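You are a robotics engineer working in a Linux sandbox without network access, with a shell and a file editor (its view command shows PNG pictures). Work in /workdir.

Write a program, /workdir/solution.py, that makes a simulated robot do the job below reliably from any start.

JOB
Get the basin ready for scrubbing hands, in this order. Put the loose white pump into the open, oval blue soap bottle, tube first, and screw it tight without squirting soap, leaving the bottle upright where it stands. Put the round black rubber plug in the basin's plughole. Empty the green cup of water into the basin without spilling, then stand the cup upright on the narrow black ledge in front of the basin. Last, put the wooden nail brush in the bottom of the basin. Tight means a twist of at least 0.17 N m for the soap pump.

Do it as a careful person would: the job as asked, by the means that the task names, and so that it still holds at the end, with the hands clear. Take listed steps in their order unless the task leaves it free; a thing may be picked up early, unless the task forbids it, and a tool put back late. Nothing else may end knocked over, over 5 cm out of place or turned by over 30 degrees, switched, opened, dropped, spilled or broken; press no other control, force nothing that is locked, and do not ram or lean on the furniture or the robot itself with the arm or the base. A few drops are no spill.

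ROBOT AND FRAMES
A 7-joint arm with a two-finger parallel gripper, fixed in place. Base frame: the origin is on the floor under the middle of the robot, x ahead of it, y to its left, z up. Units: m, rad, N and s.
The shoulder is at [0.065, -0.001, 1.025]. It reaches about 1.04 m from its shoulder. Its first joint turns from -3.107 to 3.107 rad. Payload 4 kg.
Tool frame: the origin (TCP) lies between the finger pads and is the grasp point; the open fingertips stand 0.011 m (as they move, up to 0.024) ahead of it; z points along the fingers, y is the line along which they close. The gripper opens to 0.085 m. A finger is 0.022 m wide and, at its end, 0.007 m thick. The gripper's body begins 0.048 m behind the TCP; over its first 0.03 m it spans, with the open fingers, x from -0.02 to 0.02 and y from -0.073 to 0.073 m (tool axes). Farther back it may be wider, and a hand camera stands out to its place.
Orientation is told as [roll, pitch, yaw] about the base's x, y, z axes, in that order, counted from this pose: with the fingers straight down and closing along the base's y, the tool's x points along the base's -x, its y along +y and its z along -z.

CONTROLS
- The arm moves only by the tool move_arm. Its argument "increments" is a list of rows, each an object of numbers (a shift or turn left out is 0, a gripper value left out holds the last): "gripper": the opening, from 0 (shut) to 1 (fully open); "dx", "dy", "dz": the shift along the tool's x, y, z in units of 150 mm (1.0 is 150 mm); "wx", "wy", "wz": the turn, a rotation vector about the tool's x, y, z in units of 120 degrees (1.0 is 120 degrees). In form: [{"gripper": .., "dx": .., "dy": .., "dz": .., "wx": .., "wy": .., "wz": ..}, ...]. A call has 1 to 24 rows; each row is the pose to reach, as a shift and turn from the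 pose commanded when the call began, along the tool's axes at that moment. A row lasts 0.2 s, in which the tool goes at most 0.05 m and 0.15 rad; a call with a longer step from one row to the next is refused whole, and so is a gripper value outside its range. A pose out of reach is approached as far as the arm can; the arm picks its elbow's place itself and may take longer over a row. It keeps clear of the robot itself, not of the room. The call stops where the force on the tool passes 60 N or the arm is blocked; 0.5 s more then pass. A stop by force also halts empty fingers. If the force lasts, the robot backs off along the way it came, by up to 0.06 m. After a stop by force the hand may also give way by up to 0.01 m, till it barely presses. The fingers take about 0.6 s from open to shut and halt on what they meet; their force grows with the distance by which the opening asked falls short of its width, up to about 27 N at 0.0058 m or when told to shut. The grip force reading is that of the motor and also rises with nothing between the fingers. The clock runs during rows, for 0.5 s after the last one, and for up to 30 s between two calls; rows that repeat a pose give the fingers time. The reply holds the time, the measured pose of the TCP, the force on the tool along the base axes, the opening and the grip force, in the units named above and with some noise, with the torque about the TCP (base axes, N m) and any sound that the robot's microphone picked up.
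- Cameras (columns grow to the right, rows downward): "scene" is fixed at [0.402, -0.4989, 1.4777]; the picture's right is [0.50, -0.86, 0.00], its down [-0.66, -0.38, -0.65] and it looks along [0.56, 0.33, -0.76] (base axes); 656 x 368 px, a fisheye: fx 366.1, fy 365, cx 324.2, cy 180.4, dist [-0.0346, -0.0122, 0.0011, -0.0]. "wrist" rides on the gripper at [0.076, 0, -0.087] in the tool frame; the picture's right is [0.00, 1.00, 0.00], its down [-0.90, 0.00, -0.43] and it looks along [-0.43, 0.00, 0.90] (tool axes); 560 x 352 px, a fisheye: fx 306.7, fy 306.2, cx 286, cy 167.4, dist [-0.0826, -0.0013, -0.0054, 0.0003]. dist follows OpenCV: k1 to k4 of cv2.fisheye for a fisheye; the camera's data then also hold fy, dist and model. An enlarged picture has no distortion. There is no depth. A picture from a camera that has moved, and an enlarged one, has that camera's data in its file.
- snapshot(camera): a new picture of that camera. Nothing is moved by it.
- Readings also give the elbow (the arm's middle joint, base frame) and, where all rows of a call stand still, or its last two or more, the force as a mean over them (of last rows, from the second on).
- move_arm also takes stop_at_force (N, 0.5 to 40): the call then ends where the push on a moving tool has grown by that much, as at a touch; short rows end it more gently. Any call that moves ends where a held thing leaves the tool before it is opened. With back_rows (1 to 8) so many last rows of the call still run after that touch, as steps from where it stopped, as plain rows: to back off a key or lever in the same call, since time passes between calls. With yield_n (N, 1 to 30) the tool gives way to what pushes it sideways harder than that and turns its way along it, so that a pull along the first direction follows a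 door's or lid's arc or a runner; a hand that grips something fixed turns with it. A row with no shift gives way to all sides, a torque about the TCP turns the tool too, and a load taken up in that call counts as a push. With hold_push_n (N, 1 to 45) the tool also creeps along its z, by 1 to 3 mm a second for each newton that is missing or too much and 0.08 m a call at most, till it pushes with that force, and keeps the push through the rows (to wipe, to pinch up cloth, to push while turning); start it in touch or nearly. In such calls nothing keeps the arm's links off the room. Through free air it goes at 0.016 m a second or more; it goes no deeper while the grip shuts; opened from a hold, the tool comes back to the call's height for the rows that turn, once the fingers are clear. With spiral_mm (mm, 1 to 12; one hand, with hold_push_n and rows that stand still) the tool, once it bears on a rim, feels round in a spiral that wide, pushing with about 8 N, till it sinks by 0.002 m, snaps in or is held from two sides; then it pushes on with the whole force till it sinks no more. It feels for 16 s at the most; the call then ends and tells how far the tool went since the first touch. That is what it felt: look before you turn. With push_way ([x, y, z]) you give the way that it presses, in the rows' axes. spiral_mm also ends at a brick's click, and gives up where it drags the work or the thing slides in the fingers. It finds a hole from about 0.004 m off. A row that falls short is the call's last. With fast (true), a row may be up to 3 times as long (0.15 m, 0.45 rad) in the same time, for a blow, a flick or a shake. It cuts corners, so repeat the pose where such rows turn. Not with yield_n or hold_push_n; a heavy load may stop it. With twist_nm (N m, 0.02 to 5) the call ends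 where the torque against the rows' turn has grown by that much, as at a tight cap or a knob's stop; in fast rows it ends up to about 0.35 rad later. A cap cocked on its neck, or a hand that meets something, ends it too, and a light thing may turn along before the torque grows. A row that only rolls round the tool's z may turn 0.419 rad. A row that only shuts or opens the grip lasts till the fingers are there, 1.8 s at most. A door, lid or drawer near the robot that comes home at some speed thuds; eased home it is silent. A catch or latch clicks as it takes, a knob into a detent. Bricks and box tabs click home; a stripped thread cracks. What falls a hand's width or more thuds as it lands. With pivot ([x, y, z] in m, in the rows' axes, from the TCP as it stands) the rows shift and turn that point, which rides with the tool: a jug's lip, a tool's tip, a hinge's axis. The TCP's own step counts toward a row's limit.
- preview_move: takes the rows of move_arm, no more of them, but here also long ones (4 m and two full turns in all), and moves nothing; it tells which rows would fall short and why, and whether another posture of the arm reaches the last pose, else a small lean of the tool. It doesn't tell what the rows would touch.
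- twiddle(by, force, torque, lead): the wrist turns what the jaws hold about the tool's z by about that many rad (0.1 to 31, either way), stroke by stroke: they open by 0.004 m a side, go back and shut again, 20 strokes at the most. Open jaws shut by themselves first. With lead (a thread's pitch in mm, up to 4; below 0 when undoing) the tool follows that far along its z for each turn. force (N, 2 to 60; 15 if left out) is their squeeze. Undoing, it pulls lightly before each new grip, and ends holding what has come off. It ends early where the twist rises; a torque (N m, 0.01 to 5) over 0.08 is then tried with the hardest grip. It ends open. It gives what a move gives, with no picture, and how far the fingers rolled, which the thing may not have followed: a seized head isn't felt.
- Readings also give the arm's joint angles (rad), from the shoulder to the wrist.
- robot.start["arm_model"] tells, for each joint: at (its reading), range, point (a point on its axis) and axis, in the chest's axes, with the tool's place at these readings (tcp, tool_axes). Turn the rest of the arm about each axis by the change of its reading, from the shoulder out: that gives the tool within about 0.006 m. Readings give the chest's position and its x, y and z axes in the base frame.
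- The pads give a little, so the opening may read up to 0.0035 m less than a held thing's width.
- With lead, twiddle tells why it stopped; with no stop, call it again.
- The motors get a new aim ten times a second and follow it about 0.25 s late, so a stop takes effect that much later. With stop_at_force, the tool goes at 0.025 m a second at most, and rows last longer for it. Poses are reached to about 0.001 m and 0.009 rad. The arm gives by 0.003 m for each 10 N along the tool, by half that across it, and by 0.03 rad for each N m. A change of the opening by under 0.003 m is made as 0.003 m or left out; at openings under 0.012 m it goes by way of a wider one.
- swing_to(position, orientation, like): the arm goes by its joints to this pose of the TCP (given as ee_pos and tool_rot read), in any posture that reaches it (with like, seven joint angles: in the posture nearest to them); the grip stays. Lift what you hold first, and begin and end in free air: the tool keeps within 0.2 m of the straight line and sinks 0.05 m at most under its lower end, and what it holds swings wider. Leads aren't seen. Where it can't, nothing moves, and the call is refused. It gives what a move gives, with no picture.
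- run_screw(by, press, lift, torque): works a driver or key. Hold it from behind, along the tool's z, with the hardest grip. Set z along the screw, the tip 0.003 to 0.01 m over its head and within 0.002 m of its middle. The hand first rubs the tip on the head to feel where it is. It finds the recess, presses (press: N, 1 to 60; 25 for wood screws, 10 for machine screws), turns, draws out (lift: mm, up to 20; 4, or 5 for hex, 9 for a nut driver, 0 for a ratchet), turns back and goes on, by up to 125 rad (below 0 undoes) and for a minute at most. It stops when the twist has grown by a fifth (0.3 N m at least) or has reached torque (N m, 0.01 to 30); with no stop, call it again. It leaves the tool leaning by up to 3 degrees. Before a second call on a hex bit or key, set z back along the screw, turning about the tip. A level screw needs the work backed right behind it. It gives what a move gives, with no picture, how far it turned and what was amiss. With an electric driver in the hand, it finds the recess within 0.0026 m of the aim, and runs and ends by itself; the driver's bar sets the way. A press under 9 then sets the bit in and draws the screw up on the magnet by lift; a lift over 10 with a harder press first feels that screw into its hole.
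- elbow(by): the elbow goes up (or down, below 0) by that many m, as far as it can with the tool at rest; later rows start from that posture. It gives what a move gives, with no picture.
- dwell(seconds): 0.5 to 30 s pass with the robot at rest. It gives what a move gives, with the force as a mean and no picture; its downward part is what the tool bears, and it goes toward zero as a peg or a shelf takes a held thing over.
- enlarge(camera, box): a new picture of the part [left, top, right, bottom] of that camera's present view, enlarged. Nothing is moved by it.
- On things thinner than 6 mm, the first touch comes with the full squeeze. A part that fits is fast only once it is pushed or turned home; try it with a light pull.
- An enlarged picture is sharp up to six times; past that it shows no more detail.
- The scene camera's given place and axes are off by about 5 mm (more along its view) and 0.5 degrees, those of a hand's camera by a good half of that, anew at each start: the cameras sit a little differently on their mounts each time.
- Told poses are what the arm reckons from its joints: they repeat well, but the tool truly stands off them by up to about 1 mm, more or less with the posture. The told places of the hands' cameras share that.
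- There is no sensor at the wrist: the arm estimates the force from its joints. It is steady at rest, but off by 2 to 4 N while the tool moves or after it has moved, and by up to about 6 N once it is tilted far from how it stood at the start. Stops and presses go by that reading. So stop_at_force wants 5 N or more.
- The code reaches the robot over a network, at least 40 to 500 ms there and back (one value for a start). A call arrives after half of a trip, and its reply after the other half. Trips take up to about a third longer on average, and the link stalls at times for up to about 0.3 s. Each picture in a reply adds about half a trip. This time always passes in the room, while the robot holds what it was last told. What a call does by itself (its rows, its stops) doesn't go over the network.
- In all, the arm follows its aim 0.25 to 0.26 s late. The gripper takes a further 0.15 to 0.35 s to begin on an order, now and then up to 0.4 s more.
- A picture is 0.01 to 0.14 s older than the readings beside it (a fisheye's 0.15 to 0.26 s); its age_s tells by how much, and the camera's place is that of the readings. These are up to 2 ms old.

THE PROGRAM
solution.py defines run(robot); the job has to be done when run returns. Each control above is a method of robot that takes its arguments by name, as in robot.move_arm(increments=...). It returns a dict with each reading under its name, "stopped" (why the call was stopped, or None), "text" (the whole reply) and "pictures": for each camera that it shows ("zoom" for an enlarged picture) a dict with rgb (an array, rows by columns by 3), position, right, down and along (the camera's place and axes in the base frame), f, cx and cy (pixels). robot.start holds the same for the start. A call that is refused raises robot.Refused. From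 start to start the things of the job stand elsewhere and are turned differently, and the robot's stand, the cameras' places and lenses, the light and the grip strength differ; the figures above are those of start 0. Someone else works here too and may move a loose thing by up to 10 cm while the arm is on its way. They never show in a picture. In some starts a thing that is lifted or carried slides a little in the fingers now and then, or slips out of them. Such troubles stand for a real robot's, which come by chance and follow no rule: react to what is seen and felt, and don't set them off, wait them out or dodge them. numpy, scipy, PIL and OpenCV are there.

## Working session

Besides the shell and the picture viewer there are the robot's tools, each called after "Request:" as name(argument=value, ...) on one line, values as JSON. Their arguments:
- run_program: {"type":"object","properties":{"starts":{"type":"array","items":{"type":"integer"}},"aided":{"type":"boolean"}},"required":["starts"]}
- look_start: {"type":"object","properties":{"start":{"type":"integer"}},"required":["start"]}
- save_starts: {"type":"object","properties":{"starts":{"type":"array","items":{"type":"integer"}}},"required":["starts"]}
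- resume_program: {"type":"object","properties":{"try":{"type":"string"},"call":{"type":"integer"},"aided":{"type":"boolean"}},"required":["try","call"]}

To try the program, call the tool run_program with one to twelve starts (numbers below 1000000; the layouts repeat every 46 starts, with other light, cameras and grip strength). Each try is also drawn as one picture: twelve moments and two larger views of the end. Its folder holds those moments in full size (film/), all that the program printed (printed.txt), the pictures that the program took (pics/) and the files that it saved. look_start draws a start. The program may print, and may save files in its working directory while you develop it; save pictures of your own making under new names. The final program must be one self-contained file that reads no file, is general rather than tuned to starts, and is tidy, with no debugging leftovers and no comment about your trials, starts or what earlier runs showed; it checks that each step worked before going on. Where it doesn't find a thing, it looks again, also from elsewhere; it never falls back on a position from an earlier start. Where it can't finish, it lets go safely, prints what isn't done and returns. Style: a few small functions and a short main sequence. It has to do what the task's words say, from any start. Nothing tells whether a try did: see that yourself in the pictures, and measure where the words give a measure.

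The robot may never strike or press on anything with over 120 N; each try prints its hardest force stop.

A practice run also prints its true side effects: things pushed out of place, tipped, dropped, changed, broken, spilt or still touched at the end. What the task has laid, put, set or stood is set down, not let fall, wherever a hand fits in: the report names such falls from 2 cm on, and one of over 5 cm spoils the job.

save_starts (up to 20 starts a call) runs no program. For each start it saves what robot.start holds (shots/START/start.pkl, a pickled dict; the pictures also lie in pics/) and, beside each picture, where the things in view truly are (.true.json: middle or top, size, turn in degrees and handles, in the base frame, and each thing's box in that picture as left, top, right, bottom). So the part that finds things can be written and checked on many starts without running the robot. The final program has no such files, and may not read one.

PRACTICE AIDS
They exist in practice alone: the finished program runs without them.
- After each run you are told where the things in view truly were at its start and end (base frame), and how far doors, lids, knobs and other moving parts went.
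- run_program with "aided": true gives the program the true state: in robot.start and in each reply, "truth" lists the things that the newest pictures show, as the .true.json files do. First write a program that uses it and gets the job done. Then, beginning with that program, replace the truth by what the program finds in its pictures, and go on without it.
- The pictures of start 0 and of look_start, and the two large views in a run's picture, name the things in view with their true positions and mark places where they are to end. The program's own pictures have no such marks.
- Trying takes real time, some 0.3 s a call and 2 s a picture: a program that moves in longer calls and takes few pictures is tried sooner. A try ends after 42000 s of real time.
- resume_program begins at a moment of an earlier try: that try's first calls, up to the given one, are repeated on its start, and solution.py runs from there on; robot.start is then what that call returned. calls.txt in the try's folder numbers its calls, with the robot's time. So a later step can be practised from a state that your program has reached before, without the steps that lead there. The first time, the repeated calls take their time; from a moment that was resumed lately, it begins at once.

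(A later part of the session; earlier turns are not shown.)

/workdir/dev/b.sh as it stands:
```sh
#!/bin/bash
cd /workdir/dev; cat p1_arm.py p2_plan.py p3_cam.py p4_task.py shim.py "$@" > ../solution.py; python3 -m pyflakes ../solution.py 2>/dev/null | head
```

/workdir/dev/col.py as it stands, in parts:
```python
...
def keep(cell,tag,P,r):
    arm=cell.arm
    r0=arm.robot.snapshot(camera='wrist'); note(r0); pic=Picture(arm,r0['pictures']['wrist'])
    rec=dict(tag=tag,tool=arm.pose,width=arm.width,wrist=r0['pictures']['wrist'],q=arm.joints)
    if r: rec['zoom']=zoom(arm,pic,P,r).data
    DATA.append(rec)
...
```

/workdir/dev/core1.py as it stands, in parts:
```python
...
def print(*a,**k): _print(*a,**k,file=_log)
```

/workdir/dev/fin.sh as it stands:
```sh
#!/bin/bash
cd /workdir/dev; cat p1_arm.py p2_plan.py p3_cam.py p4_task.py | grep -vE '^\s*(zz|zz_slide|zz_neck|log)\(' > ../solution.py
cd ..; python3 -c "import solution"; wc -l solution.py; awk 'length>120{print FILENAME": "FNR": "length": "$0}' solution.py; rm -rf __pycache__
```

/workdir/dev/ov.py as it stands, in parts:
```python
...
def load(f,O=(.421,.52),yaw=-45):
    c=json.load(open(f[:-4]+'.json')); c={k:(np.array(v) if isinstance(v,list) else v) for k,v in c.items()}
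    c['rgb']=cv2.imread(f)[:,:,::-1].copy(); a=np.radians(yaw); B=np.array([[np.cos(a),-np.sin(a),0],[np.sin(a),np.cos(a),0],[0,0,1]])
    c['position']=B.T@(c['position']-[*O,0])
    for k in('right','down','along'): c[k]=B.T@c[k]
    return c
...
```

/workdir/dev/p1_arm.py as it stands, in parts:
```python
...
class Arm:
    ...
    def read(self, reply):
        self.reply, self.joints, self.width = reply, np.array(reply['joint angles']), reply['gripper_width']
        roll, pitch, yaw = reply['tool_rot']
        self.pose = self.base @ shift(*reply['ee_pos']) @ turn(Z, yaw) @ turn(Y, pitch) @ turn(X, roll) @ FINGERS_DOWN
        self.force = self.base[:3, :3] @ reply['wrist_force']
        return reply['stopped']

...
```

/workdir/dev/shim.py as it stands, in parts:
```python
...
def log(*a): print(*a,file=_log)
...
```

View /workdir/runs/078_start501/film.png

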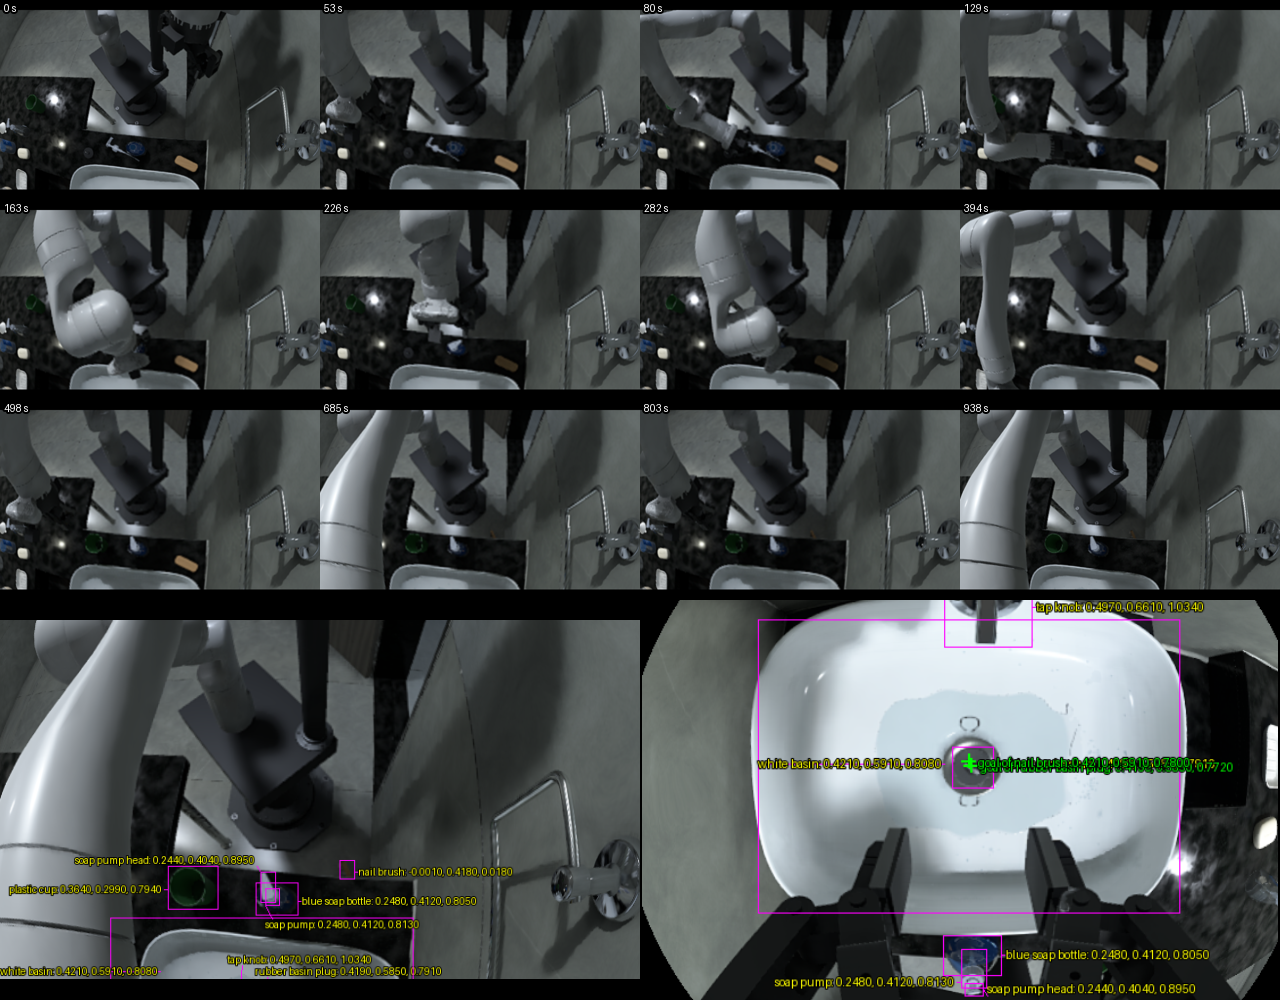

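```bash
cd /workdir/dev && cat > t62.py <<'EOF'
import glob,pickle,re,numpy as np,sys
np.set_printoptions(precision=1,suppress=True,linewidth=200)
name=sys.argv[1]; nice={'brush':'nail brush'}
for d in sorted(glob.glob('/workdir/runs/0[4-9]*')):
    try: L=open(d+'/log.txt').read().split('\n'); K=[r for r in pickle.load(open(d+'/keep.pkl','rb')) if r['name']==name]
    except Exception: continue
    if 'set_frame<init' in L[1]: continue
    H=[(i,np.array(re.search(r'in tool \[([^\]]*)\]',l).group(1).split(),float)) for i,l in enumerate(L) if l.startswith('  H '+name)]
    if len(H)<1 or not K: continue
    i,h=H[0]; out=any('held thing left' in l for l in L[i:(H[1][0] if len(H)>1 else i+8)])
    T=K[0]['tool']; t=K[0]['true'][name]; c=(K[0]['base']@np.r_[t['centre'],1])[:3]
    tipz=(T@np.r_[0,0,.0225,1])[2]-.744
    pumpslide=[l for l in L if l.startswith('  H pump')]
    ps=np.array([re.search(r'in tool \[([^\]]*)\]',l).group(1).split() for l in pumpslide[:2]],float)
    print(d[14:],'lean %2.0f pitch %2.0f tip %2.0f w %.0f'%(np.degrees(np.arcsin(abs(T[2,1]))),np.degrees(np.arcsin(abs(T[2,0]))),tipz*1000,K[0]['width']*1000),'OUT' if out else (H[1][1]-h).round(0) if len(H)>1 else '', 'pump %.0f'%np.linalg.norm(ps[1]-ps[0]) if len(ps)>1 else '')
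EOF
python3 t62.py brush
```

```text
045_start217 lean  0 pitch 15 tip 12 w 36 [-0. -0.  1.] pump 1
045_start218 lean 24 pitch 13 tip 17 w 39 [-0.  0. -0.] pump 1
045_start219 lean 12 pitch  0 tip 14 w 38 [0. 0. 3.] pump 0
045_start220 lean  0 pitch  0 tip 12 w 36 [ 0. -1. -0.] pump 2
045_start222 lean  0 pitch  0 tip 12 w 37 OUT pump 1
059_start226 lean 12 pitch 14 tip 14 w 38 [-0. -1.  1.] pump 4
059_start227 lean 12 pitch  0 tip 13 w 38 [-1. -0. -0.] pump 1
059_start228 lean 23 pitch  6 tip 18 w 38 [-0. -0.  0.] pump 3
059_start229 lean 34 pitch  0 tip 21 w 39 [ 0.  0. -1.] pump 3
059_start230 lean 24 pitch  0 tip 18 w 39 [ 1. -1.  1.] pump 2
059_start231 lean  0 pitch  0 tip 12 w 36 [1. 1. 3.] pump 1
059_start233 lean  0 pitch  0 tip 12 w 36 [-1. -1. -1.] pump 1
065_start233 lean  0 pitch  0 tip 12 w 36 [-1.  0.  0.] pump 1
065_start234 lean  0 pitch  0 tip 12 w 36 [ 0. -0. -1.] pump 7
065_start235 lean  0 pitch  0 tip 12 w 36 [0. 1. 0.] pump 2
065_start236 lean  0 pitch 30 tip 12 w 36 OUT pump 2
065_start237 lean 12 pitch 29 tip 14 w 38 [ 0. -0. -0.] pump 1
065_start238 lean 12 pitch  0 tip 14 w 38 [ 1.  0. -0.] pump 1
065_start330 lean 12 pitch  0 tip 14 w 37 [-0.  1. -1.] pump 2
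065_start357 lean 12 pitch  0 tip 14 w 37 [0. 0. 2.] pump 1
078_start500 lean 33 pitch 12 tip 21 w 40 [0. 1. 0.] pump 1
078_start501 lean 33 pitch 12 tip 21 w 40 OUT pump 1
078_start502 lean 12 pitch 15 tip 10 w 37 [ 0.  0. -0.] pump 2
078_start503 lean 12 pitch  0 tip  9 w 37 [ 0.  2. -3.] pump 1
078_start504 lean 33 pitch 12 tip 21 w 40 [0. 2. 1.] pump 2
078_start505 lean 33 pitch  0 tip 19 w 39 OUT pump 2
078_start506 lean 24 pitch  0 tip 15 w 38 [ 0. -0. -0.] pump 2
078_start507 lean  0 pitch 15 tip 10 w 36 [ 1. -0.  0.] pump 0
078_start508 lean 33 pitch  0 tip 19 w 39 [-1. -0. -0.] pump 1
078_start509 lean  0 pitch  0 tip  8 w 36 [-0.  0. -0.] pump 11
078_start510 lean 12 pitch  3 tip  9 w 39 [ 0. -1. -0.] pump 1
078_start511 lean  0 pitch  0 tip  9 w 36 [ 1.  0. -0.] pump 2
```

```bash
cd /workdir/dev && ./fin.sh && grep -n "zz\|log(\|truth\|open(" ../solution.py; cp ../solution.py final_079.py
```

```text
1182 solution.py
```

Request:
run_program(starts=[1018,1019,1020,1021,1022,1023,1024,1025,1026,1027,1028,1029], aided=false)

```text
start 1018: the program ran to its end; ended at 533 s after 288 calls; force stops 0; side effects: none; picture: runs/079_start1018/film.png
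truly, at the start (base frame, m): blue soap bottle middle [0.289, 0.441, 0.805], turned -51.0 degrees; rubber basin plug middle [0.401, 0.296, 0.763], turned -152.0 degrees; plughole top [0.455, 0.62, 0.772], turned -45.0 degrees; plastic cup middle [0.554, 0.321, 0.794], turned 95.0 degrees; white basin middle [0.457, 0.626, 0.808], turned -45.0 degrees; basin ledge top [0.284, 0.454, 0.744], turned -45.0 degrees; nail brush middle [0.233, 0.515, 0.761], turned -150.0 degrees; basin top [0.457, 0.626, 0.78], turned -45.0 degrees
truly, at the end (base frame, m): blue soap bottle middle [0.29, 0.438, 0.805], turned -53.0 degrees; rubber basin plug middle [0.455, 0.62, 0.791], turned 90.0 degrees; plughole top [0.455, 0.62, 0.772], turned -45.0 degrees; plastic cup middle [0.362, 0.377, 0.794], turned 111.0 degrees; white basin middle [0.457, 0.626, 0.808], turned -45.0 degrees; nail brush middle [0.423, 0.682, 0.798], turned -153.0 degrees; basin top [0.457, 0.626, 0.78], turned -45.0 degrees; soap pump head middle [0.289, 0.447, 0.895], slid to -0.0 (shut 0.0, open 0.011); soap pump middle [0.29, 0.438, 0.813], turned -172.0 degrees; tap knob middle [0.532, 0.697, 1.034], turned to 0.0 degrees (shut 0.0, open 90.0)
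truly, parts that move: soap pump head slides from 0 (shut) to 11 (open) mm: -0 at the start, -0 to 0.6 on the way, -0 at the end; tap knob turns from 0 (shut) to 90 (open) degrees: 0 at the start, 0 to 0 on the way, 0 at the end; spare pump head slides from 0 (shut) to 11 (open) mm: -0 at the start, -0 to -0 on the way, -0 at the end
get_bearings: the arm cannot get to its place
get_bearings: the arm cannot get to its place

start 1019: the program ran to its end; ended at 564 s after 295 calls; force stops 0; side effects: none; picture: runs/079_start1019/film.png
truly, at the start (base frame, m): blue soap bottle middle [0.416, 0.057, 0.805], turned -96.0 degrees; rubber basin plug middle [0.445, -0.155, 0.763], turned 58.0 degrees; plughole top [0.66, 0.067, 0.772], turned -90.0 degrees; plastic cup middle [0.287, -0.342, 0.794], turned 74.0 degrees; white basin middle [0.666, 0.07, 0.808], turned -90.0 degrees; nail brush middle [0.458, 0.297, 0.761], turned -138.0 degrees; basin top [0.666, 0.07, 0.78], turned -90.0 degrees
truly, at the end (base frame, m): blue soap bottle middle [0.415, 0.063, 0.805], turned -99.0 degrees; rubber basin plug middle [0.66, 0.067, 0.791], turned 45.0 degrees; plughole top [0.66, 0.067, 0.772], turned -90.0 degrees; plastic cup middle [0.422, -0.127, 0.794], turned 115.0 degrees; white basin middle [0.666, 0.07, 0.808], turned -90.0 degrees; basin ledge top [0.422, 0.07, 0.744], turned -90.0 degrees; nail brush middle [0.663, 0.013, 0.797], turned -149.0 degrees; basin top [0.666, 0.07, 0.78], turned -90.0 degrees; soap pump head middle [0.42, 0.07, 0.895], slid to -0.0 (shut 0.0, open 0.011); soap pump middle [0.415, 0.063, 0.813], turned 142.0 degrees; tap knob middle [0.769, 0.066, 1.034], turned to 0.0 degrees (shut 0.0, open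 90.0)
truly, parts that move: tap knob turns from 0 (shut) to 90 (open) degrees: 0 at the start, 0 to 0 on the way, 0 at the end; soap pump head slides from 0 (shut) to 11 (open) mm: -0 at the start, -0 to 0.7 on the way, -0 at the end; spare pump head slides from 0 (shut) to 11 (open) mm: -0 at the start, -0 to -0 on the way, -0 at the end
put_plug: what was gripped is not lifted

start 1020: the program ran to its end; ended at 603 s after 292 calls; force stops 0; side effects: none; picture: runs/079_start1020/film.png
truly, at the start (base frame, m): blue soap bottle middle [0.254, 0.405, 0.805], turned -51.0 degrees; rubber basin plug middle [0.382, 0.256, 0.763], turned 143.0 degrees; plughole top [0.419, 0.585, 0.772], turned -45.0 degrees; plastic cup middle [0.436, 0.115, 0.794], turned -37.0 degrees; white basin middle [0.421, 0.591, 0.808], turned -45.0 degrees; basin ledge top [0.249, 0.419, 0.744], turned -45.0 degrees; nail brush middle [0.17, 0.499, 0.761], turned -34.0 degrees; basin top [0.421, 0.591, 0.78], turned -45.0 degrees
truly, at the end (base frame, m): blue soap bottle middle [0.244, 0.402, 0.805], turned -62.0 degrees; rubber basin plug middle [0.419, 0.585, 0.791], turned 101.0 degrees; plughole top [0.419, 0.585, 0.772], turned -45.0 degrees; plastic cup middle [0.364, 0.3, 0.794], turned 172.0 degrees; white basin middle [0.421, 0.591, 0.808], turned -45.0 degrees; basin ledge top [0.249, 0.419, 0.744], turned -45.0 degrees; nail brush middle [0.446, 0.531, 0.798], turned -164.0 degrees; basin top [0.421, 0.591, 0.78], turned -45.0 degrees; soap pump head middle [0.239, 0.395, 0.895], slid to -0.0 (shut 0.0, open 0.011); soap pump middle [0.244, 0.402, 0.813], turned -34.0 degrees
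truly, parts that move: tap knob turns from 0 (shut) to 90 (open) degrees: 0 at the start, 0 to 0 on the way, 0 at the end; soap pump head slides from 0 (shut) to 11 (open) mm: -0 at the start, -0 to 0.7 on the way, -0 at the end; spare pump head slides from 0 (shut) to 11 (open) mm: -0 at the start, -0 to -0 on the way, -0 at the end

start 1021: the program ran to its end; ended at 505 s after 273 calls; force stops 0; side effects: none; picture: runs/079_start1021/film.png
truly, at the start (base frame, m): blue soap bottle middle [0.289, 0.37, 0.805], turned -51.0 degrees; rubber basin plug middle [0.416, 0.209, 0.763], turned -164.0 degrees; plughole top [0.455, 0.549, 0.772], turned -45.0 degrees; plastic cup middle [0.56, 0.134, 0.794], turned 143.0 degrees; white basin middle [0.457, 0.556, 0.808], turned -45.0 degrees; nail brush middle [0.156, 0.561, 0.761], turned 58.0 degrees; basin top [0.457, 0.556, 0.78], turned -45.0 degrees
truly, at the end (base frame, m): blue soap bottle middle [0.293, 0.369, 0.805], turned -55.0 degrees; rubber basin plug middle [0.455, 0.549, 0.791], turned 101.0 degrees; plughole top [0.455, 0.549, 0.772], turned -45.0 degrees; plastic cup middle [0.426, 0.241, 0.794], turned -52.0 degrees; white basin middle [0.457, 0.556, 0.808], turned -45.0 degrees; nail brush middle [0.4, 0.568, 0.798], turned 99.0 degrees; basin top [0.457, 0.556, 0.78], turned -45.0 degrees; soap pump head middle [0.29, 0.361, 0.895], slid to -0.0 (shut 0.0, open 0.011); soap pump middle [0.293, 0.369, 0.813], turned -24.0 degrees; tap knob middle [0.532, 0.626, 1.034], turned to 0.0 degrees (shut 0.0, open 90.0)
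truly, parts that move: soap pump head slides from 0 (shut) to 11 (open) mm: -0 at the start, -0 to 0.6 on the way, -0 at the end; tap knob turns from 0 (shut) to 90 (open) degrees: 0 at the start, 0 to 0 on the way, 0 at the end; spare pump head slides from 0 (shut) to 11 (open) mm: -0 at the start, -0 to -0 on the way, -0 at the end

start 1022: the program ran to its end; ended at 521 s after 278 calls; force stops 0; side effects: none; picture: runs/079_start1022/film.png
truly, at the start (base frame, m): blue soap bottle middle [0.289, 0.37, 0.805], turned -51.0 degrees; rubber basin plug middle [0.436, 0.265, 0.763], turned 87.0 degrees; plughole top [0.454, 0.55, 0.772], turned -45.0 degrees; plastic cup middle [0.521, -0.016, 0.794], turned -26.0 degrees; white basin middle [0.457, 0.556, 0.808], turned -45.0 degrees; basin ledge top [0.284, 0.383, 0.744], turned -45.0 degrees; nail brush middle [0.143, 0.564, 0.761], turned 118.0 degrees; basin top [0.457, 0.556, 0.78], turned -45.0 degrees; soap pump head middle [0.364, 0.278, 0.755], slid to -0.0 (shut 0.0, open 0.011); soap pump middle [0.335, 0.356, 0.758], turned 26.0 degrees; tap knob middle [0.532, 0.626, 1.034], turned to 0.0 degrees (shut 0.0, open 90.0)
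truly, at the end (base frame, m): blue soap bottle middle [0.284, 0.38, 0.805], turned -49.0 degrees; rubber basin plug middle [0.454, 0.55, 0.791], turned 105.0 degrees; plughole top [0.454, 0.55, 0.772], turned -45.0 degrees; plastic cup middle [0.421, 0.244, 0.794], turned -176.0 degrees; white basin middle [0.457, 0.556, 0.808], turned -45.0 degrees; nail brush middle [0.413, 0.571, 0.797], turned 98.0 degrees; basin top [0.457, 0.556, 0.78], turned -45.0 degrees; soap pump head middle [0.277, 0.375, 0.895], slid to -0.0 (shut 0.0, open 0.011); soap pump middle [0.284, 0.38, 0.813], turned -51.0 degrees; tap knob middle [0.532, 0.626, 1.034], turned to 0.0 degrees (shut 0.0, open 90.0)
truly, parts that move: soap pump head slides from 0 (shut) to 11 (open) mm: -0 at the start, -0 to 0.7 on the way, -0 at the end; tap knob turns from 0 (shut) to 90 (open) degrees: 0 at the start, 0 to 0 on the way, 0 at the end; spare pump head slides from 0 (shut) to 11 (open) mm: -0 at the start, -0 to -0 on the way, -0 at the end

start 1023: the program ran to its end; ended at 524 s after 284 calls; force stops 0; side effects: none; picture: runs/079_start1023/film.png
truly, at the start (base frame, m): blue soap bottle middle [0.289, 0.299, 0.805], turned -51.0 degrees; rubber basin plug middle [0.454, 0.208, 0.763], turned 68.0 degrees; plughole top [0.454, 0.479, 0.772], turned -45.0 degrees; plastic cup middle [0.51, -0.051, 0.794], turned 67.0 degrees; white basin middle [0.457, 0.485, 0.808], turned -45.0 degrees; nail brush middle [0.13, 0.446, 0.761], turned 84.0 degrees; basin top [0.457, 0.485, 0.78], turned -45.0 degrees; soap pump head middle [0.364, 0.208, 0.755], slid to -0.0 (shut 0.0, open 0.011); soap pump middle [0.335, 0.285, 0.758], turned 26.0 degrees
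truly, at the end (base frame, m): blue soap bottle middle [0.287, 0.29, 0.805], turned -49.0 degrees; rubber basin plug middle [0.454, 0.479, 0.791], turned 97.0 degrees; plughole top [0.454, 0.479, 0.772], turned -45.0 degrees; plastic cup middle [0.425, 0.171, 0.794], turned 112.0 degrees; white basin middle [0.457, 0.485, 0.808], turned -45.0 degrees; nail brush middle [0.389, 0.51, 0.798], turned 72.0 degrees; basin top [0.457, 0.485, 0.78], turned -45.0 degrees; soap pump head middle [0.284, 0.282, 0.895], slid to -0.0 (shut 0.0, open 0.011); soap pump middle [0.287, 0.29, 0.813], turned -21.0 degrees; tap knob middle [0.532, 0.555, 1.034], turned to 0.0 degrees (shut 0.0, open 90.0)
truly, parts that move: soap pump head slides from 0 (shut) to 11 (open) mm: -0 at the start, -0 to 0.6 on the way, -0 at the end; tap knob turns from 0 (shut) to 90 (open) degrees: 0 at the start, 0 to 0 on the way, 0 at the end; spare pump head slides from 0 (shut) to 11 (open) mm: -0 at the start, -0 to -0 on the way, -0 at the end

start 1024: the program ran to its end; ended at 680 s after 327 calls; force stops 0; side effects: none; picture: runs/079_start1024/film.png
truly, at the start (base frame, m): blue soap bottle middle [0.289, 0.37, 0.805], turned -51.0 degrees; rubber basin plug middle [0.384, 0.236, 0.763], turned -152.0 degrees; plughole top [0.454, 0.55, 0.772], turned -45.0 degrees; plastic cup middle [0.423, 0.079, 0.794], turned -152.0 degrees; white basin middle [0.457, 0.556, 0.808], turned -45.0 degrees; nail brush middle [0.136, 0.523, 0.761], turned 107.0 degrees; basin top [0.457, 0.556, 0.78], turned -45.0 degrees; soap pump middle [0.335, 0.356, 0.758], turned 26.0 degrees; soap pump head middle [0.364, 0.278, 0.755], slid to -0.0 (shut 0.0, open 0.011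)
truly, at the end (base frame, m): blue soap bottle middle [0.282, 0.366, 0.805], turned -58.0 degrees; rubber basin plug middle [0.455, 0.55, 0.791], turned 101.0 degrees; plughole top [0.454, 0.55, 0.772], turned -45.0 degrees; plastic cup middle [0.43, 0.236, 0.794], turned -167.0 degrees; white basin middle [0.457, 0.556, 0.808], turned -45.0 degrees; nail brush middle [0.509, 0.518, 0.798], turned 68.0 degrees; basin top [0.457, 0.556, 0.78], turned -45.0 degrees; soap pump head middle [0.279, 0.358, 0.895], slid to -0.0 (shut 0.0, open 0.011); soap pump middle [0.282, 0.366, 0.813], turned -21.0 degrees; tap knob middle [0.532, 0.626, 1.034], turned to 0.0 degrees (shut 0.0, open 90.0)
truly, parts that move: soap pump head slides from 0 (shut) to 11 (open) mm: -0 at the start, -0 to 0.7 on the way, -0 at the end; tap knob turns from 0 (shut) to 90 (open) degrees: 0 at the start, 0 to 0 on the way, 0 at the end; spare pump head slides from 0 (shut) to 11 (open) mm: -0 at the start, -0 to -0 on the way, -0 at the end
put_plug: the plug does not go into the plughole

start 1025: the program ran to its end; ended at 833 s after 439 calls; force stops 0; side effects: none; picture: runs/079_start1025/film.png
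truly, at the start (base frame, m): blue soap bottle middle [0.254, 0.335, 0.805], turned -51.0 degrees; rubber basin plug middle [0.377, 0.221, 0.763], turned 24.0 degrees; plughole top [0.419, 0.514, 0.772], turned -45.0 degrees; plastic cup middle [0.629, 0.1, 0.794], turned 86.0 degrees; white basin middle [0.421, 0.521, 0.808], turned -45.0 degrees; basin ledge top [0.249, 0.348, 0.744], turned -45.0 degrees; nail brush middle [0.126, 0.537, 0.761], turned 124.0 degrees; basin top [0.421, 0.521, 0.78], turned -45.0 degrees
truly, at the end (base frame, m): blue soap bottle middle [0.251, 0.343, 0.805], turned -52.0 degrees; rubber basin plug middle [0.419, 0.514, 0.791], turned 29.0 degrees; plughole top [0.419, 0.514, 0.772], turned -45.0 degrees; plastic cup middle [0.629, 0.1, 0.794], turned 86.0 degrees; white basin middle [0.421, 0.521, 0.808], turned -45.0 degrees; basin ledge top [0.249, 0.348, 0.744], turned -45.0 degrees; nail brush middle [0.126, 0.537, 0.761], turned 124.0 degrees; basin top [0.421, 0.521, 0.78], turned -45.0 degrees; tap knob middle [0.497, 0.591, 1.034], turned to 0.0 degrees (shut 0.0, open 90.0); soap pump head middle [0.245, 0.337, 0.895], slid to -0.0 (shut 0.0, open 0.011); soap pump middle [0.251, 0.343, 0.813], turned -51.0 degrees
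truly, parts that move: tap knob turns from 0 (shut) to 90 (open) degrees: 0 at the start, 0 to 0 on the way, 0 at the end; soap pump head slides from 0 (shut) to 11 (open) mm: -0 at the start, -0 to 0.7 on the way, -0 at the end; spare pump head slides from 0 (shut) to 11 (open) mm: -0 at the start, -0 to -0 on the way, -0 at the end
put_plug: the plug does not sit straight in the plughole
put_plug: the plug does not go into the plughole
put_plug: the plug does not go into the plughole
put_plug: the plug does not go into the plughole
Not done: plug the basin; empty the cup and stand it on the ledge; put the brush in the basin

start 1026: the program ran to its end; ended at 557 s after 278 calls; force stops 0; side effects: none; picture: runs/079_start1026/film.png
truly, at the start (base frame, m): blue soap bottle middle [0.254, 0.334, 0.805], turned -51.0 degrees; rubber basin plug middle [0.462, 0.21, 0.763], turned -19.0 degrees; plughole top [0.419, 0.514, 0.772], turned -45.0 degrees; plastic cup middle [0.633, 0.06, 0.794], turned 19.0 degrees; white basin middle [0.421, 0.52, 0.808], turned -45.0 degrees; nail brush middle [0.129, 0.547, 0.761], turned -72.0 degrees; basin top [0.421, 0.52, 0.78], turned -45.0 degrees; tap knob middle [0.497, 0.59, 1.034], turned to 0.0 degrees (shut 0.0, open 90.0)
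truly, at the end (base frame, m): blue soap bottle middle [0.254, 0.343, 0.805], turned -56.0 degrees; rubber basin plug middle [0.419, 0.514, 0.791], turned -79.0 degrees; plughole top [0.419, 0.514, 0.772], turned -45.0 degrees; plastic cup middle [0.391, 0.206, 0.794], turned -145.0 degrees; white basin middle [0.421, 0.52, 0.808], turned -45.0 degrees; nail brush middle [0.483, 0.489, 0.798], turned -128.0 degrees; basin top [0.421, 0.52, 0.78], turned -45.0 degrees; soap pump head middle [0.25, 0.335, 0.895], slid to -0.0 (shut 0.0, open 0.011); soap pump middle [0.254, 0.343, 0.813], turned -25.0 degrees; tap knob middle [0.497, 0.59, 1.034], turned to 0.0 degrees (shut 0.0, open 90.0)
truly, parts that move: tap knob turns from 0 (shut) to 90 (open) degrees: 0 at the start, 0 to 0 on the way, 0 at the end; soap pump head slides from 0 (shut) to 11 (open) mm: -0 at the start, -0 to 0.7 on the way, -0 at the end; spare pump head slides from 0 (shut) to 11 (open) mm: -0 at the start, -0 to -0 on the way, -0 at the end; lotion pump head slides from 0 (shut) to 11 (open) mm: -0 at the start, -0 to -0 on the way, -0 at the end

start 1027: the program ran to its end; ended at 621 s after 294 calls; force stops 0; side effects: none; picture: runs/079_start1027/film.png
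truly, at the start (base frame, m): blue soap bottle middle [0.254, 0.335, 0.805], turned -51.0 degrees; rubber basin plug middle [0.364, 0.224, 0.763], turned -77.0 degrees; plughole top [0.419, 0.514, 0.772], turned -45.0 degrees; plastic cup middle [0.321, -0.003, 0.794], turned -51.0 degrees; white basin middle [0.421, 0.521, 0.808], turned -45.0 degrees; basin ledge top [0.249, 0.348, 0.744], turned -45.0 degrees; nail brush middle [0.177, 0.427, 0.761], turned -146.0 degrees; basin top [0.421, 0.521, 0.78], turned -45.0 degrees
truly, at the end (base frame, m): blue soap bottle middle [0.245, 0.333, 0.805], turned -50.0 degrees; rubber basin plug middle [0.419, 0.514, 0.791], turned -103.0 degrees; plughole top [0.419, 0.514, 0.772], turned -45.0 degrees; plastic cup middle [0.392, 0.201, 0.794], turned 159.0 degrees; white basin middle [0.421, 0.521, 0.808], turned -45.0 degrees; basin ledge top [0.249, 0.348, 0.744], turned -45.0 degrees; nail brush middle [0.449, 0.466, 0.798], turned -175.0 degrees; basin top [0.421, 0.521, 0.78], turned -45.0 degrees; soap pump head middle [0.238, 0.327, 0.895], slid to -0.0 (shut 0.0, open 0.011); soap pump middle [0.245, 0.333, 0.813], turned -49.0 degrees
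truly, parts that move: tap knob turns from 0 (shut) to 90 (open) degrees: 0 at the start, 0 to 0 on the way, 0 at the end; soap pump head slides from 0 (shut) to 11 (open) mm: -0 at the start, -0 to 0.7 on the way, -0 at the end; spare pump head slides from 0 (shut) to 11 (open) mm: -0 at the start, -0 to -0 on the way, -0 at the end

start 1028: the program ran to its end; ended at 590 s after 286 calls; force stops 0; side effects: none; picture: runs/079_start1028/film.png
truly, at the start (base frame, m): blue soap bottle middle [0.36, 0.37, 0.805], turned -51.0 degrees; rubber basin plug middle [0.464, 0.245, 0.763], turned 143.0 degrees; plughole top [0.525, 0.55, 0.772], turned -45.0 degrees; plastic cup middle [0.581, -0.065, 0.794], turned 120.0 degrees; white basin middle [0.527, 0.556, 0.808], turned -45.0 degrees; basin ledge top [0.355, 0.383, 0.744], turned -45.0 degrees; nail brush middle [0.269, 0.51, 0.761], turned -78.0 degrees; basin top [0.527, 0.556, 0.78], turned -45.0 degrees
truly, at the end (base frame, m): blue soap bottle middle [0.359, 0.366, 0.805], turned -49.0 degrees; rubber basin plug middle [0.525, 0.55, 0.791], turned -90.0 degrees; plughole top [0.525, 0.55, 0.772], turned -45.0 degrees; plastic cup middle [0.476, 0.263, 0.794], turned 164.0 degrees; white basin middle [0.527, 0.556, 0.808], turned -45.0 degrees; basin ledge top [0.355, 0.383, 0.744], turned -45.0 degrees; nail brush middle [0.581, 0.493, 0.799], turned -156.0 degrees; basin top [0.527, 0.556, 0.78], turned -45.0 degrees; soap pump head middle [0.358, 0.374, 0.895], slid to -0.0 (shut 0.0, open 0.011); soap pump middle [0.359, 0.366, 0.813], turned -170.0 degrees
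truly, parts that move: tap knob turns from 0 (shut) to 90 (open) degrees: 0 at the start, 0 to 0 on the way, 0 at the end; soap pump head slides from 0 (shut) to 11 (open) mm: -0 at the start, -0 to 0.7 on the way, -0 at the end; spare pump head slides from 0 (shut) to 11 (open) mm: -0 at the start, -0 to -0 on the way, -0 at the end; top vanity unit drawer slides from 0 (shut) to 415 (open) mm: 0 at the start, 0 to 0 on the way, 0 at the end

start 1029: the program ran to its end; ended at 1228 s after 605 calls; force stops 0; side effects: none; picture: runs/079_start1029/film.png
truly, at the start (base frame, m): blue soap bottle middle [0.289, 0.299, 0.805], turned -51.0 degrees; rubber basin plug middle [0.446, 0.206, 0.763], turned 83.0 degrees; plughole top [0.454, 0.479, 0.772], turned -45.0 degrees; plastic cup middle [0.49, 0.053, 0.794], turned 69.0 degrees; white basin middle [0.457, 0.485, 0.808], turned -45.0 degrees; basin ledge top [0.284, 0.313, 0.744], turned -45.0 degrees; nail brush middle [0.199, 0.418, 0.761], turned -66.0 degrees; basin top [0.457, 0.485, 0.78], turned -45.0 degrees; tap knob middle [0.532, 0.555, 1.034], turned to 0.0 degrees (shut 0.0, open 90.0); soap pump middle [0.335, 0.285, 0.758], turned 26.0 degrees; soap pump head middle [0.364, 0.208, 0.755], slid to -0.0 (shut 0.0, open 0.011)
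truly, at the end (base frame, m): blue soap bottle middle [0.295, 0.305, 0.805], turned -51.0 degrees; rubber basin plug middle [0.454, 0.479, 0.791], turned 90.0 degrees; plughole top [0.454, 0.479, 0.772], turned -45.0 degrees; plastic cup middle [0.426, 0.169, 0.794], turned 99.0 degrees; white basin middle [0.457, 0.485, 0.808], turned -45.0 degrees; nail brush middle [0.244, 0.449, 0.761], turned -62.0 degrees; basin top [0.457, 0.485, 0.78], turned -45.0 degrees; soap pump head middle [0.289, 0.299, 0.895], slid to -0.0 (shut 0.0, open 0.011); soap pump middle [0.295, 0.305, 0.813], turned -50.0 degrees; tap knob middle [0.532, 0.555, 1.034], turned to 0.0 degrees (shut 0.0, open 90.0)
truly, parts that move: tap knob turns from 0 (shut) to 90 (open) degrees: 0 at the start, 0 to 0 on the way, 0 at the end; soap pump head slides from 0 (shut) to 11 (open) mm: -0 at the start, -0 to 0.7 on the way, -0 at the end; spare pump head slides from 0 (shut) to 11 (open) mm: -0 at the start, -0 to -0 on the way, -0 at the end
put_brush: the brush cannot be gripped
put_brush: the brush cannot be gripped
put_brush: the brush cannot be gripped
put_brush: the brush cannot be gripped
Not done: put the brush in the basin
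```

```bash
cd /workdir && ls runs/079_start1025 runs/079_start1025/pics | head -100 | tr '\n' ' '; echo; ls runs/079_start1029/pics | tr '\n' ' '; sed -n '195,260p' runs/079_start1025/calls.txt | awk '{printf "%s:%s ",$1,$4}'
```

```text
runs/079_start1025: calls.txt film film.png pics printed.txt solution.py  runs/079_start1025/pics: 000_scene.json 000_scene.png 000_wrist.json 000_wrist.png 001_wrist.json 001_wrist.png 006_zoom.json 006_zoom.png 011_zoom.json 011_zoom.png 016_zoom.json 016_zoom.png 022_zoom.json 022_zoom.png 026_wrist.json 026_wrist.png 030_wrist.json 030_wrist.png 034_zoom.json 034_zoom.png 039_zoom.json 039_zoom.png 042_wrist.json 042_wrist.png 045_wrist.json 045_wrist.png 047_wrist.json 047_wrist.png 051_zoom.json 051_zoom.png 052_zoom.json 052_zoom.png 063_zoom.json 063_zoom.png 064_zoom.json 064_zoom.png 069_zoom.json 069_zoom.png 075_zoom.json 075_zoom.png 083_zoom.json 083_zoom.png 103_zoom.json 103_zoom.png 123_zoom.json 123_zoom.png 144_zoom.json 144_zoom.png 165_zoom.json 165_zoom.png 187_zoom.json 187_zoom.png 202_zoom.json 202_zoom.png 205_wrist.json 205_wrist.png 209_zoom.json 209_zoom.png 213_wrist.json 213_wrist.png 215_wrist.json 215_wrist.png 217_wrist.json 217_wrist.png 232_zoom.json 232_zoom.png 239_wrist.json 239_wrist.png 242_wrist.json 242_wrist.png 246_wrist.json 246_wrist.png 249_wrist.json 249_wrist.png 252_wrist.json 252_wrist.png 255_zoom.json 255_zoom.png 261_wrist.json 261_wrist.png 263_wrist.json 263_wrist.png 265_wrist.json 265_wrist.png 323_wrist.json 323_wrist.png 327_wrist.json 327_wrist.png 330_wrist.json 330_wrist.png 333_wrist.json 
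000_scene.json 000_scene.png 000_wrist.json 000_wrist.png 001_wrist.json 001_wrist.png 004_zoom.json 004_zoom.png 010_zoom.json 010_zoom.png 014_zoom.json 014_zoom.png 019_zoom.json 019_zoom.png 023_wrist.json 023_wrist.png 027_wrist.json 027_wrist.png 031_zoom.json 031_zoom.png 036_zoom.json 036_zoom.png 039_wrist.json 039_wrist.png 042_wrist.json 042_wrist.png 044_wrist.json 044_wrist.png 048_zoom.json 048_zoom.png 049_zoom.json 049_zoom.png 060_zoom.json 060_zoom.png 061_zoom.json 061_zoom.png 066_zoom.json 066_zoom.png 072_zoom.json 072_zoom.png 080_zoom.json 080_zoom.png 107_zoom.json 107_zoom.png 130_zoom.json 130_zoom.png 153_zoom.json 153_zoom.png 174_zoom.json 174_zoom.png 193_zoom.json 193_zoom.png 210_zoom.json 210_zoom.png 213_wrist.json 213_wrist.png 218_zoom.json 218_zoom.png 221_wrist.json 221_wrist.png 223_wrist.json 223_wrist.png 225_wrist.json 225_wrist.png 242_zoom.json 242_zoom.png 246_wrist.json 246_wrist.png 249_zoom.json 249_zoom.png 253_wrist.json 253_wrist.png 255_wrist.json 255_wrist.png 257_wrist.json 257_wrist.png 281_zoom.json 281_zoom.png 284_wrist.json 284_wrist.png 287_zoom.json 287_zoom.png 289_zoom.json 289_zoom.png 292_wrist.json 292_wrist.png 295_wrist.json 295_wrist.png 300_zoom.json 300_zoom.png 304_wrist.json 304_wrist.png 307_zoom.json 307_zoom.png 324_zoom.json 324_zoom.png 329_wrist.json 329_wrist.png 332_zoom.json 332_zoom.png 348_zoom.json 348_zoom.png 353_wrist.json 353_wrist.png 358_zoom.json 358_zoom.png 376_wrist.json 376_wrist.png 380_zoom.json 380_zoom.png 383_zoom.json 383_zoom.png 399_zoom.json 399_zoom.png 403_wrist.json 403_wrist.png 406_zoom.json 406_zoom.png 422_zoom.json 422_zoom.png 427_wrist.json 427_wrist.png 431_zoom.json 431_zoom.png 447_zoom.json 447_zoom.png 451_wrist.json 451_wrist.png 454_zoom.json 454_zoom.png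 472_wrist.json 472_wrist.png 476_zoom.json 476_zoom.png 479_zoom.json 479_zoom.png 495_zoom.json 495_zoom.png 500_wrist.json 500_wrist.png 504_zoom.json 504_zoom.png 520_zoom.json 520_zoom.png 524_wrist.json 524_wrist.png 527_zoom.json 527_zoom.png 543_zoom.json 543_zoom.png 548_wrist.json 548_wrist.png 552_zoom.json 552_zoom.png 569_wrist.json 569_wrist.png 572_zoom.json 572_zoom.png 575_zoom.json 575_zoom.png 591_zoom.json 591_zoom.png 596_wrist.json 596_wrist.png 600_zoom.json 600_zoom.png 616_zoom.json 616_zoom.png 621_wrist.json 621_wrist.png 625_zoom.json 625_zoom.png 641_zoom.json 641_zoom.png 646_wrist.json 646_wrist.png 650_zoom.json 650_zoom.png 195:move_arm 196:enlarge 197:move_arm 198:move_arm 199:move_arm 200:move_arm 201:move_arm 202:snapshot 203:swing_to 204:move_arm 205:snapshot 206:swing_to 207:move_arm 208:snapshot 209:swing_to 210:move_arm 211:snapshot 212:swing_to 213:move_arm 214:snapshot 215:move_arm 216:move_arm 217:enlarge 218:move_arm 219:swing_to 220:move_arm 221:move_arm 222:snapshot 223:move_arm 224:snapshot 225:move_arm 226:snapshot 227:move_arm 228:move_arm 229:move_arm 230:move_arm 231:move_arm 232:move_arm 233:move_arm 234:move_arm 235:move_arm 236:move_arm 237:move_arm 238:move_arm 239:move_arm 240:move_arm 241:move_arm 242:move_arm 243:move_arm 244:move_arm 245:move_arm 246:move_arm 247:move_arm 248:move_arm 249:move_arm 250:move_arm 251:move_arm 252:move_arm 253:move_arm 254:move_arm 255:move_arm 256:move_arm 257:move_arm 258:move_arm 259:move_arm 260:move_arm 
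```

```bash
cd /workdir && python3 - <<'EOF'
from PIL import Image
fs=['079_start1025/pics/%s.png'%n for n in('006_zoom','022_zoom','209_zoom','232_zoom','255_zoom')]+['079_start1029/pics/%s.png'%n for n in('287_zoom','292_wrist','295_wrist','300_zoom','307_zoom','324_zoom','650_zoom')]
W=Image.new('RGB',(1400,1050))
for i,f in enumerate(fs):
    im=Image.open('runs/'+f).convert('RGB'); s=350/max(im.size); W.paste(im.resize((int(im.width*s),int(im.height*s))),(i%4*350,i//4*350))
W.save('dev/v.png')
EOF
```

```text
(no output)
```

View /workdir/dev/v.png

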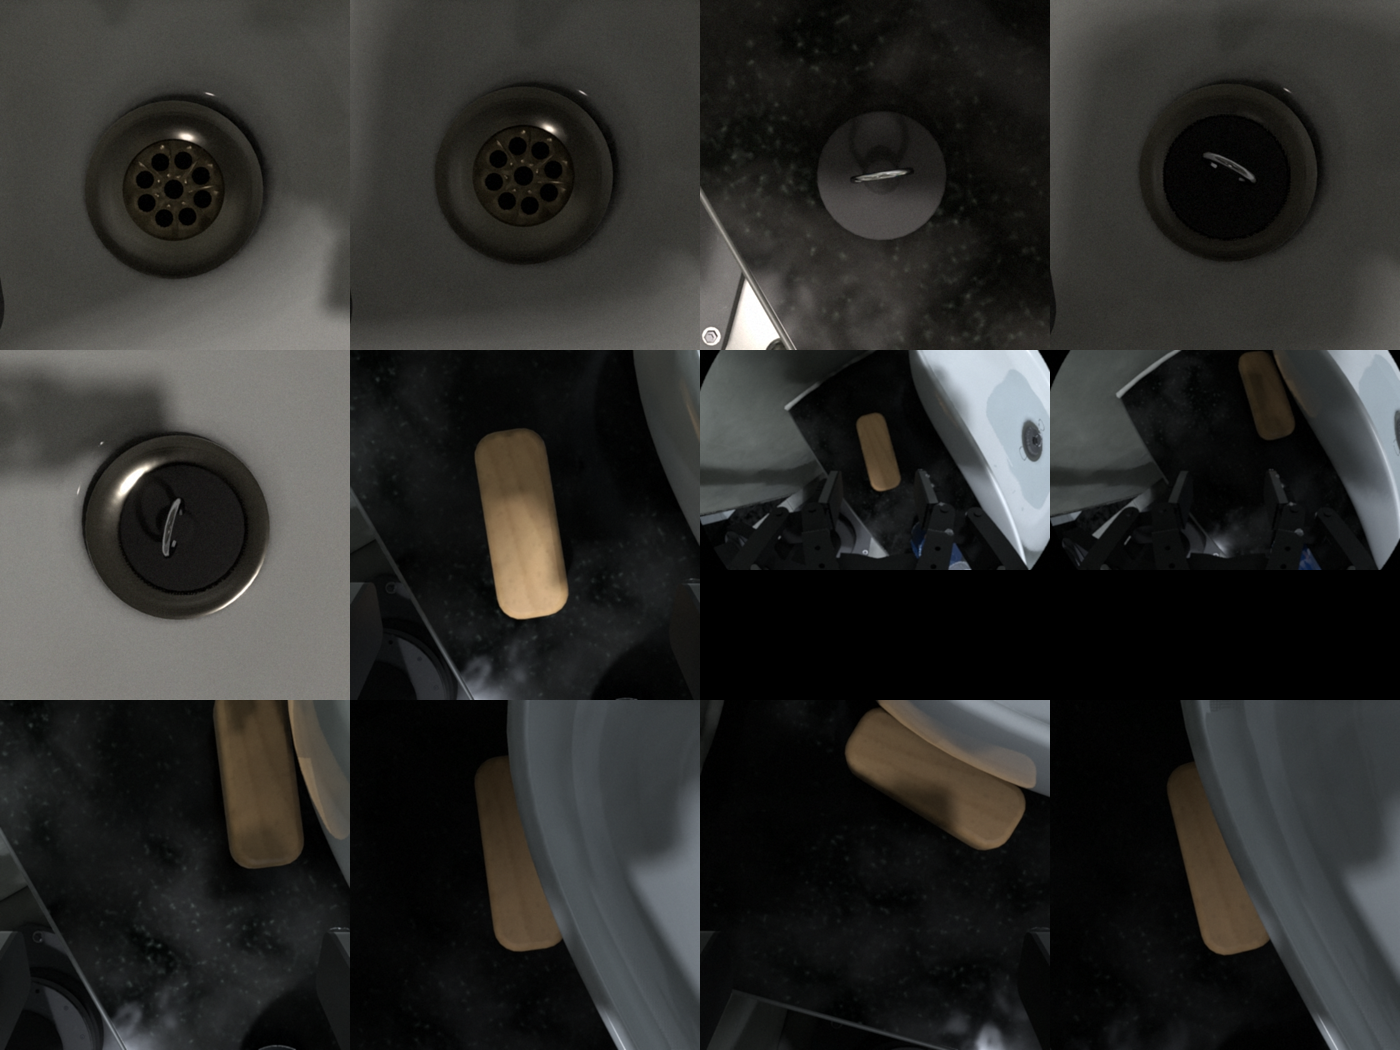

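```bash
cd /workdir/dev && ./b.sh
```

```text
(no output)
```

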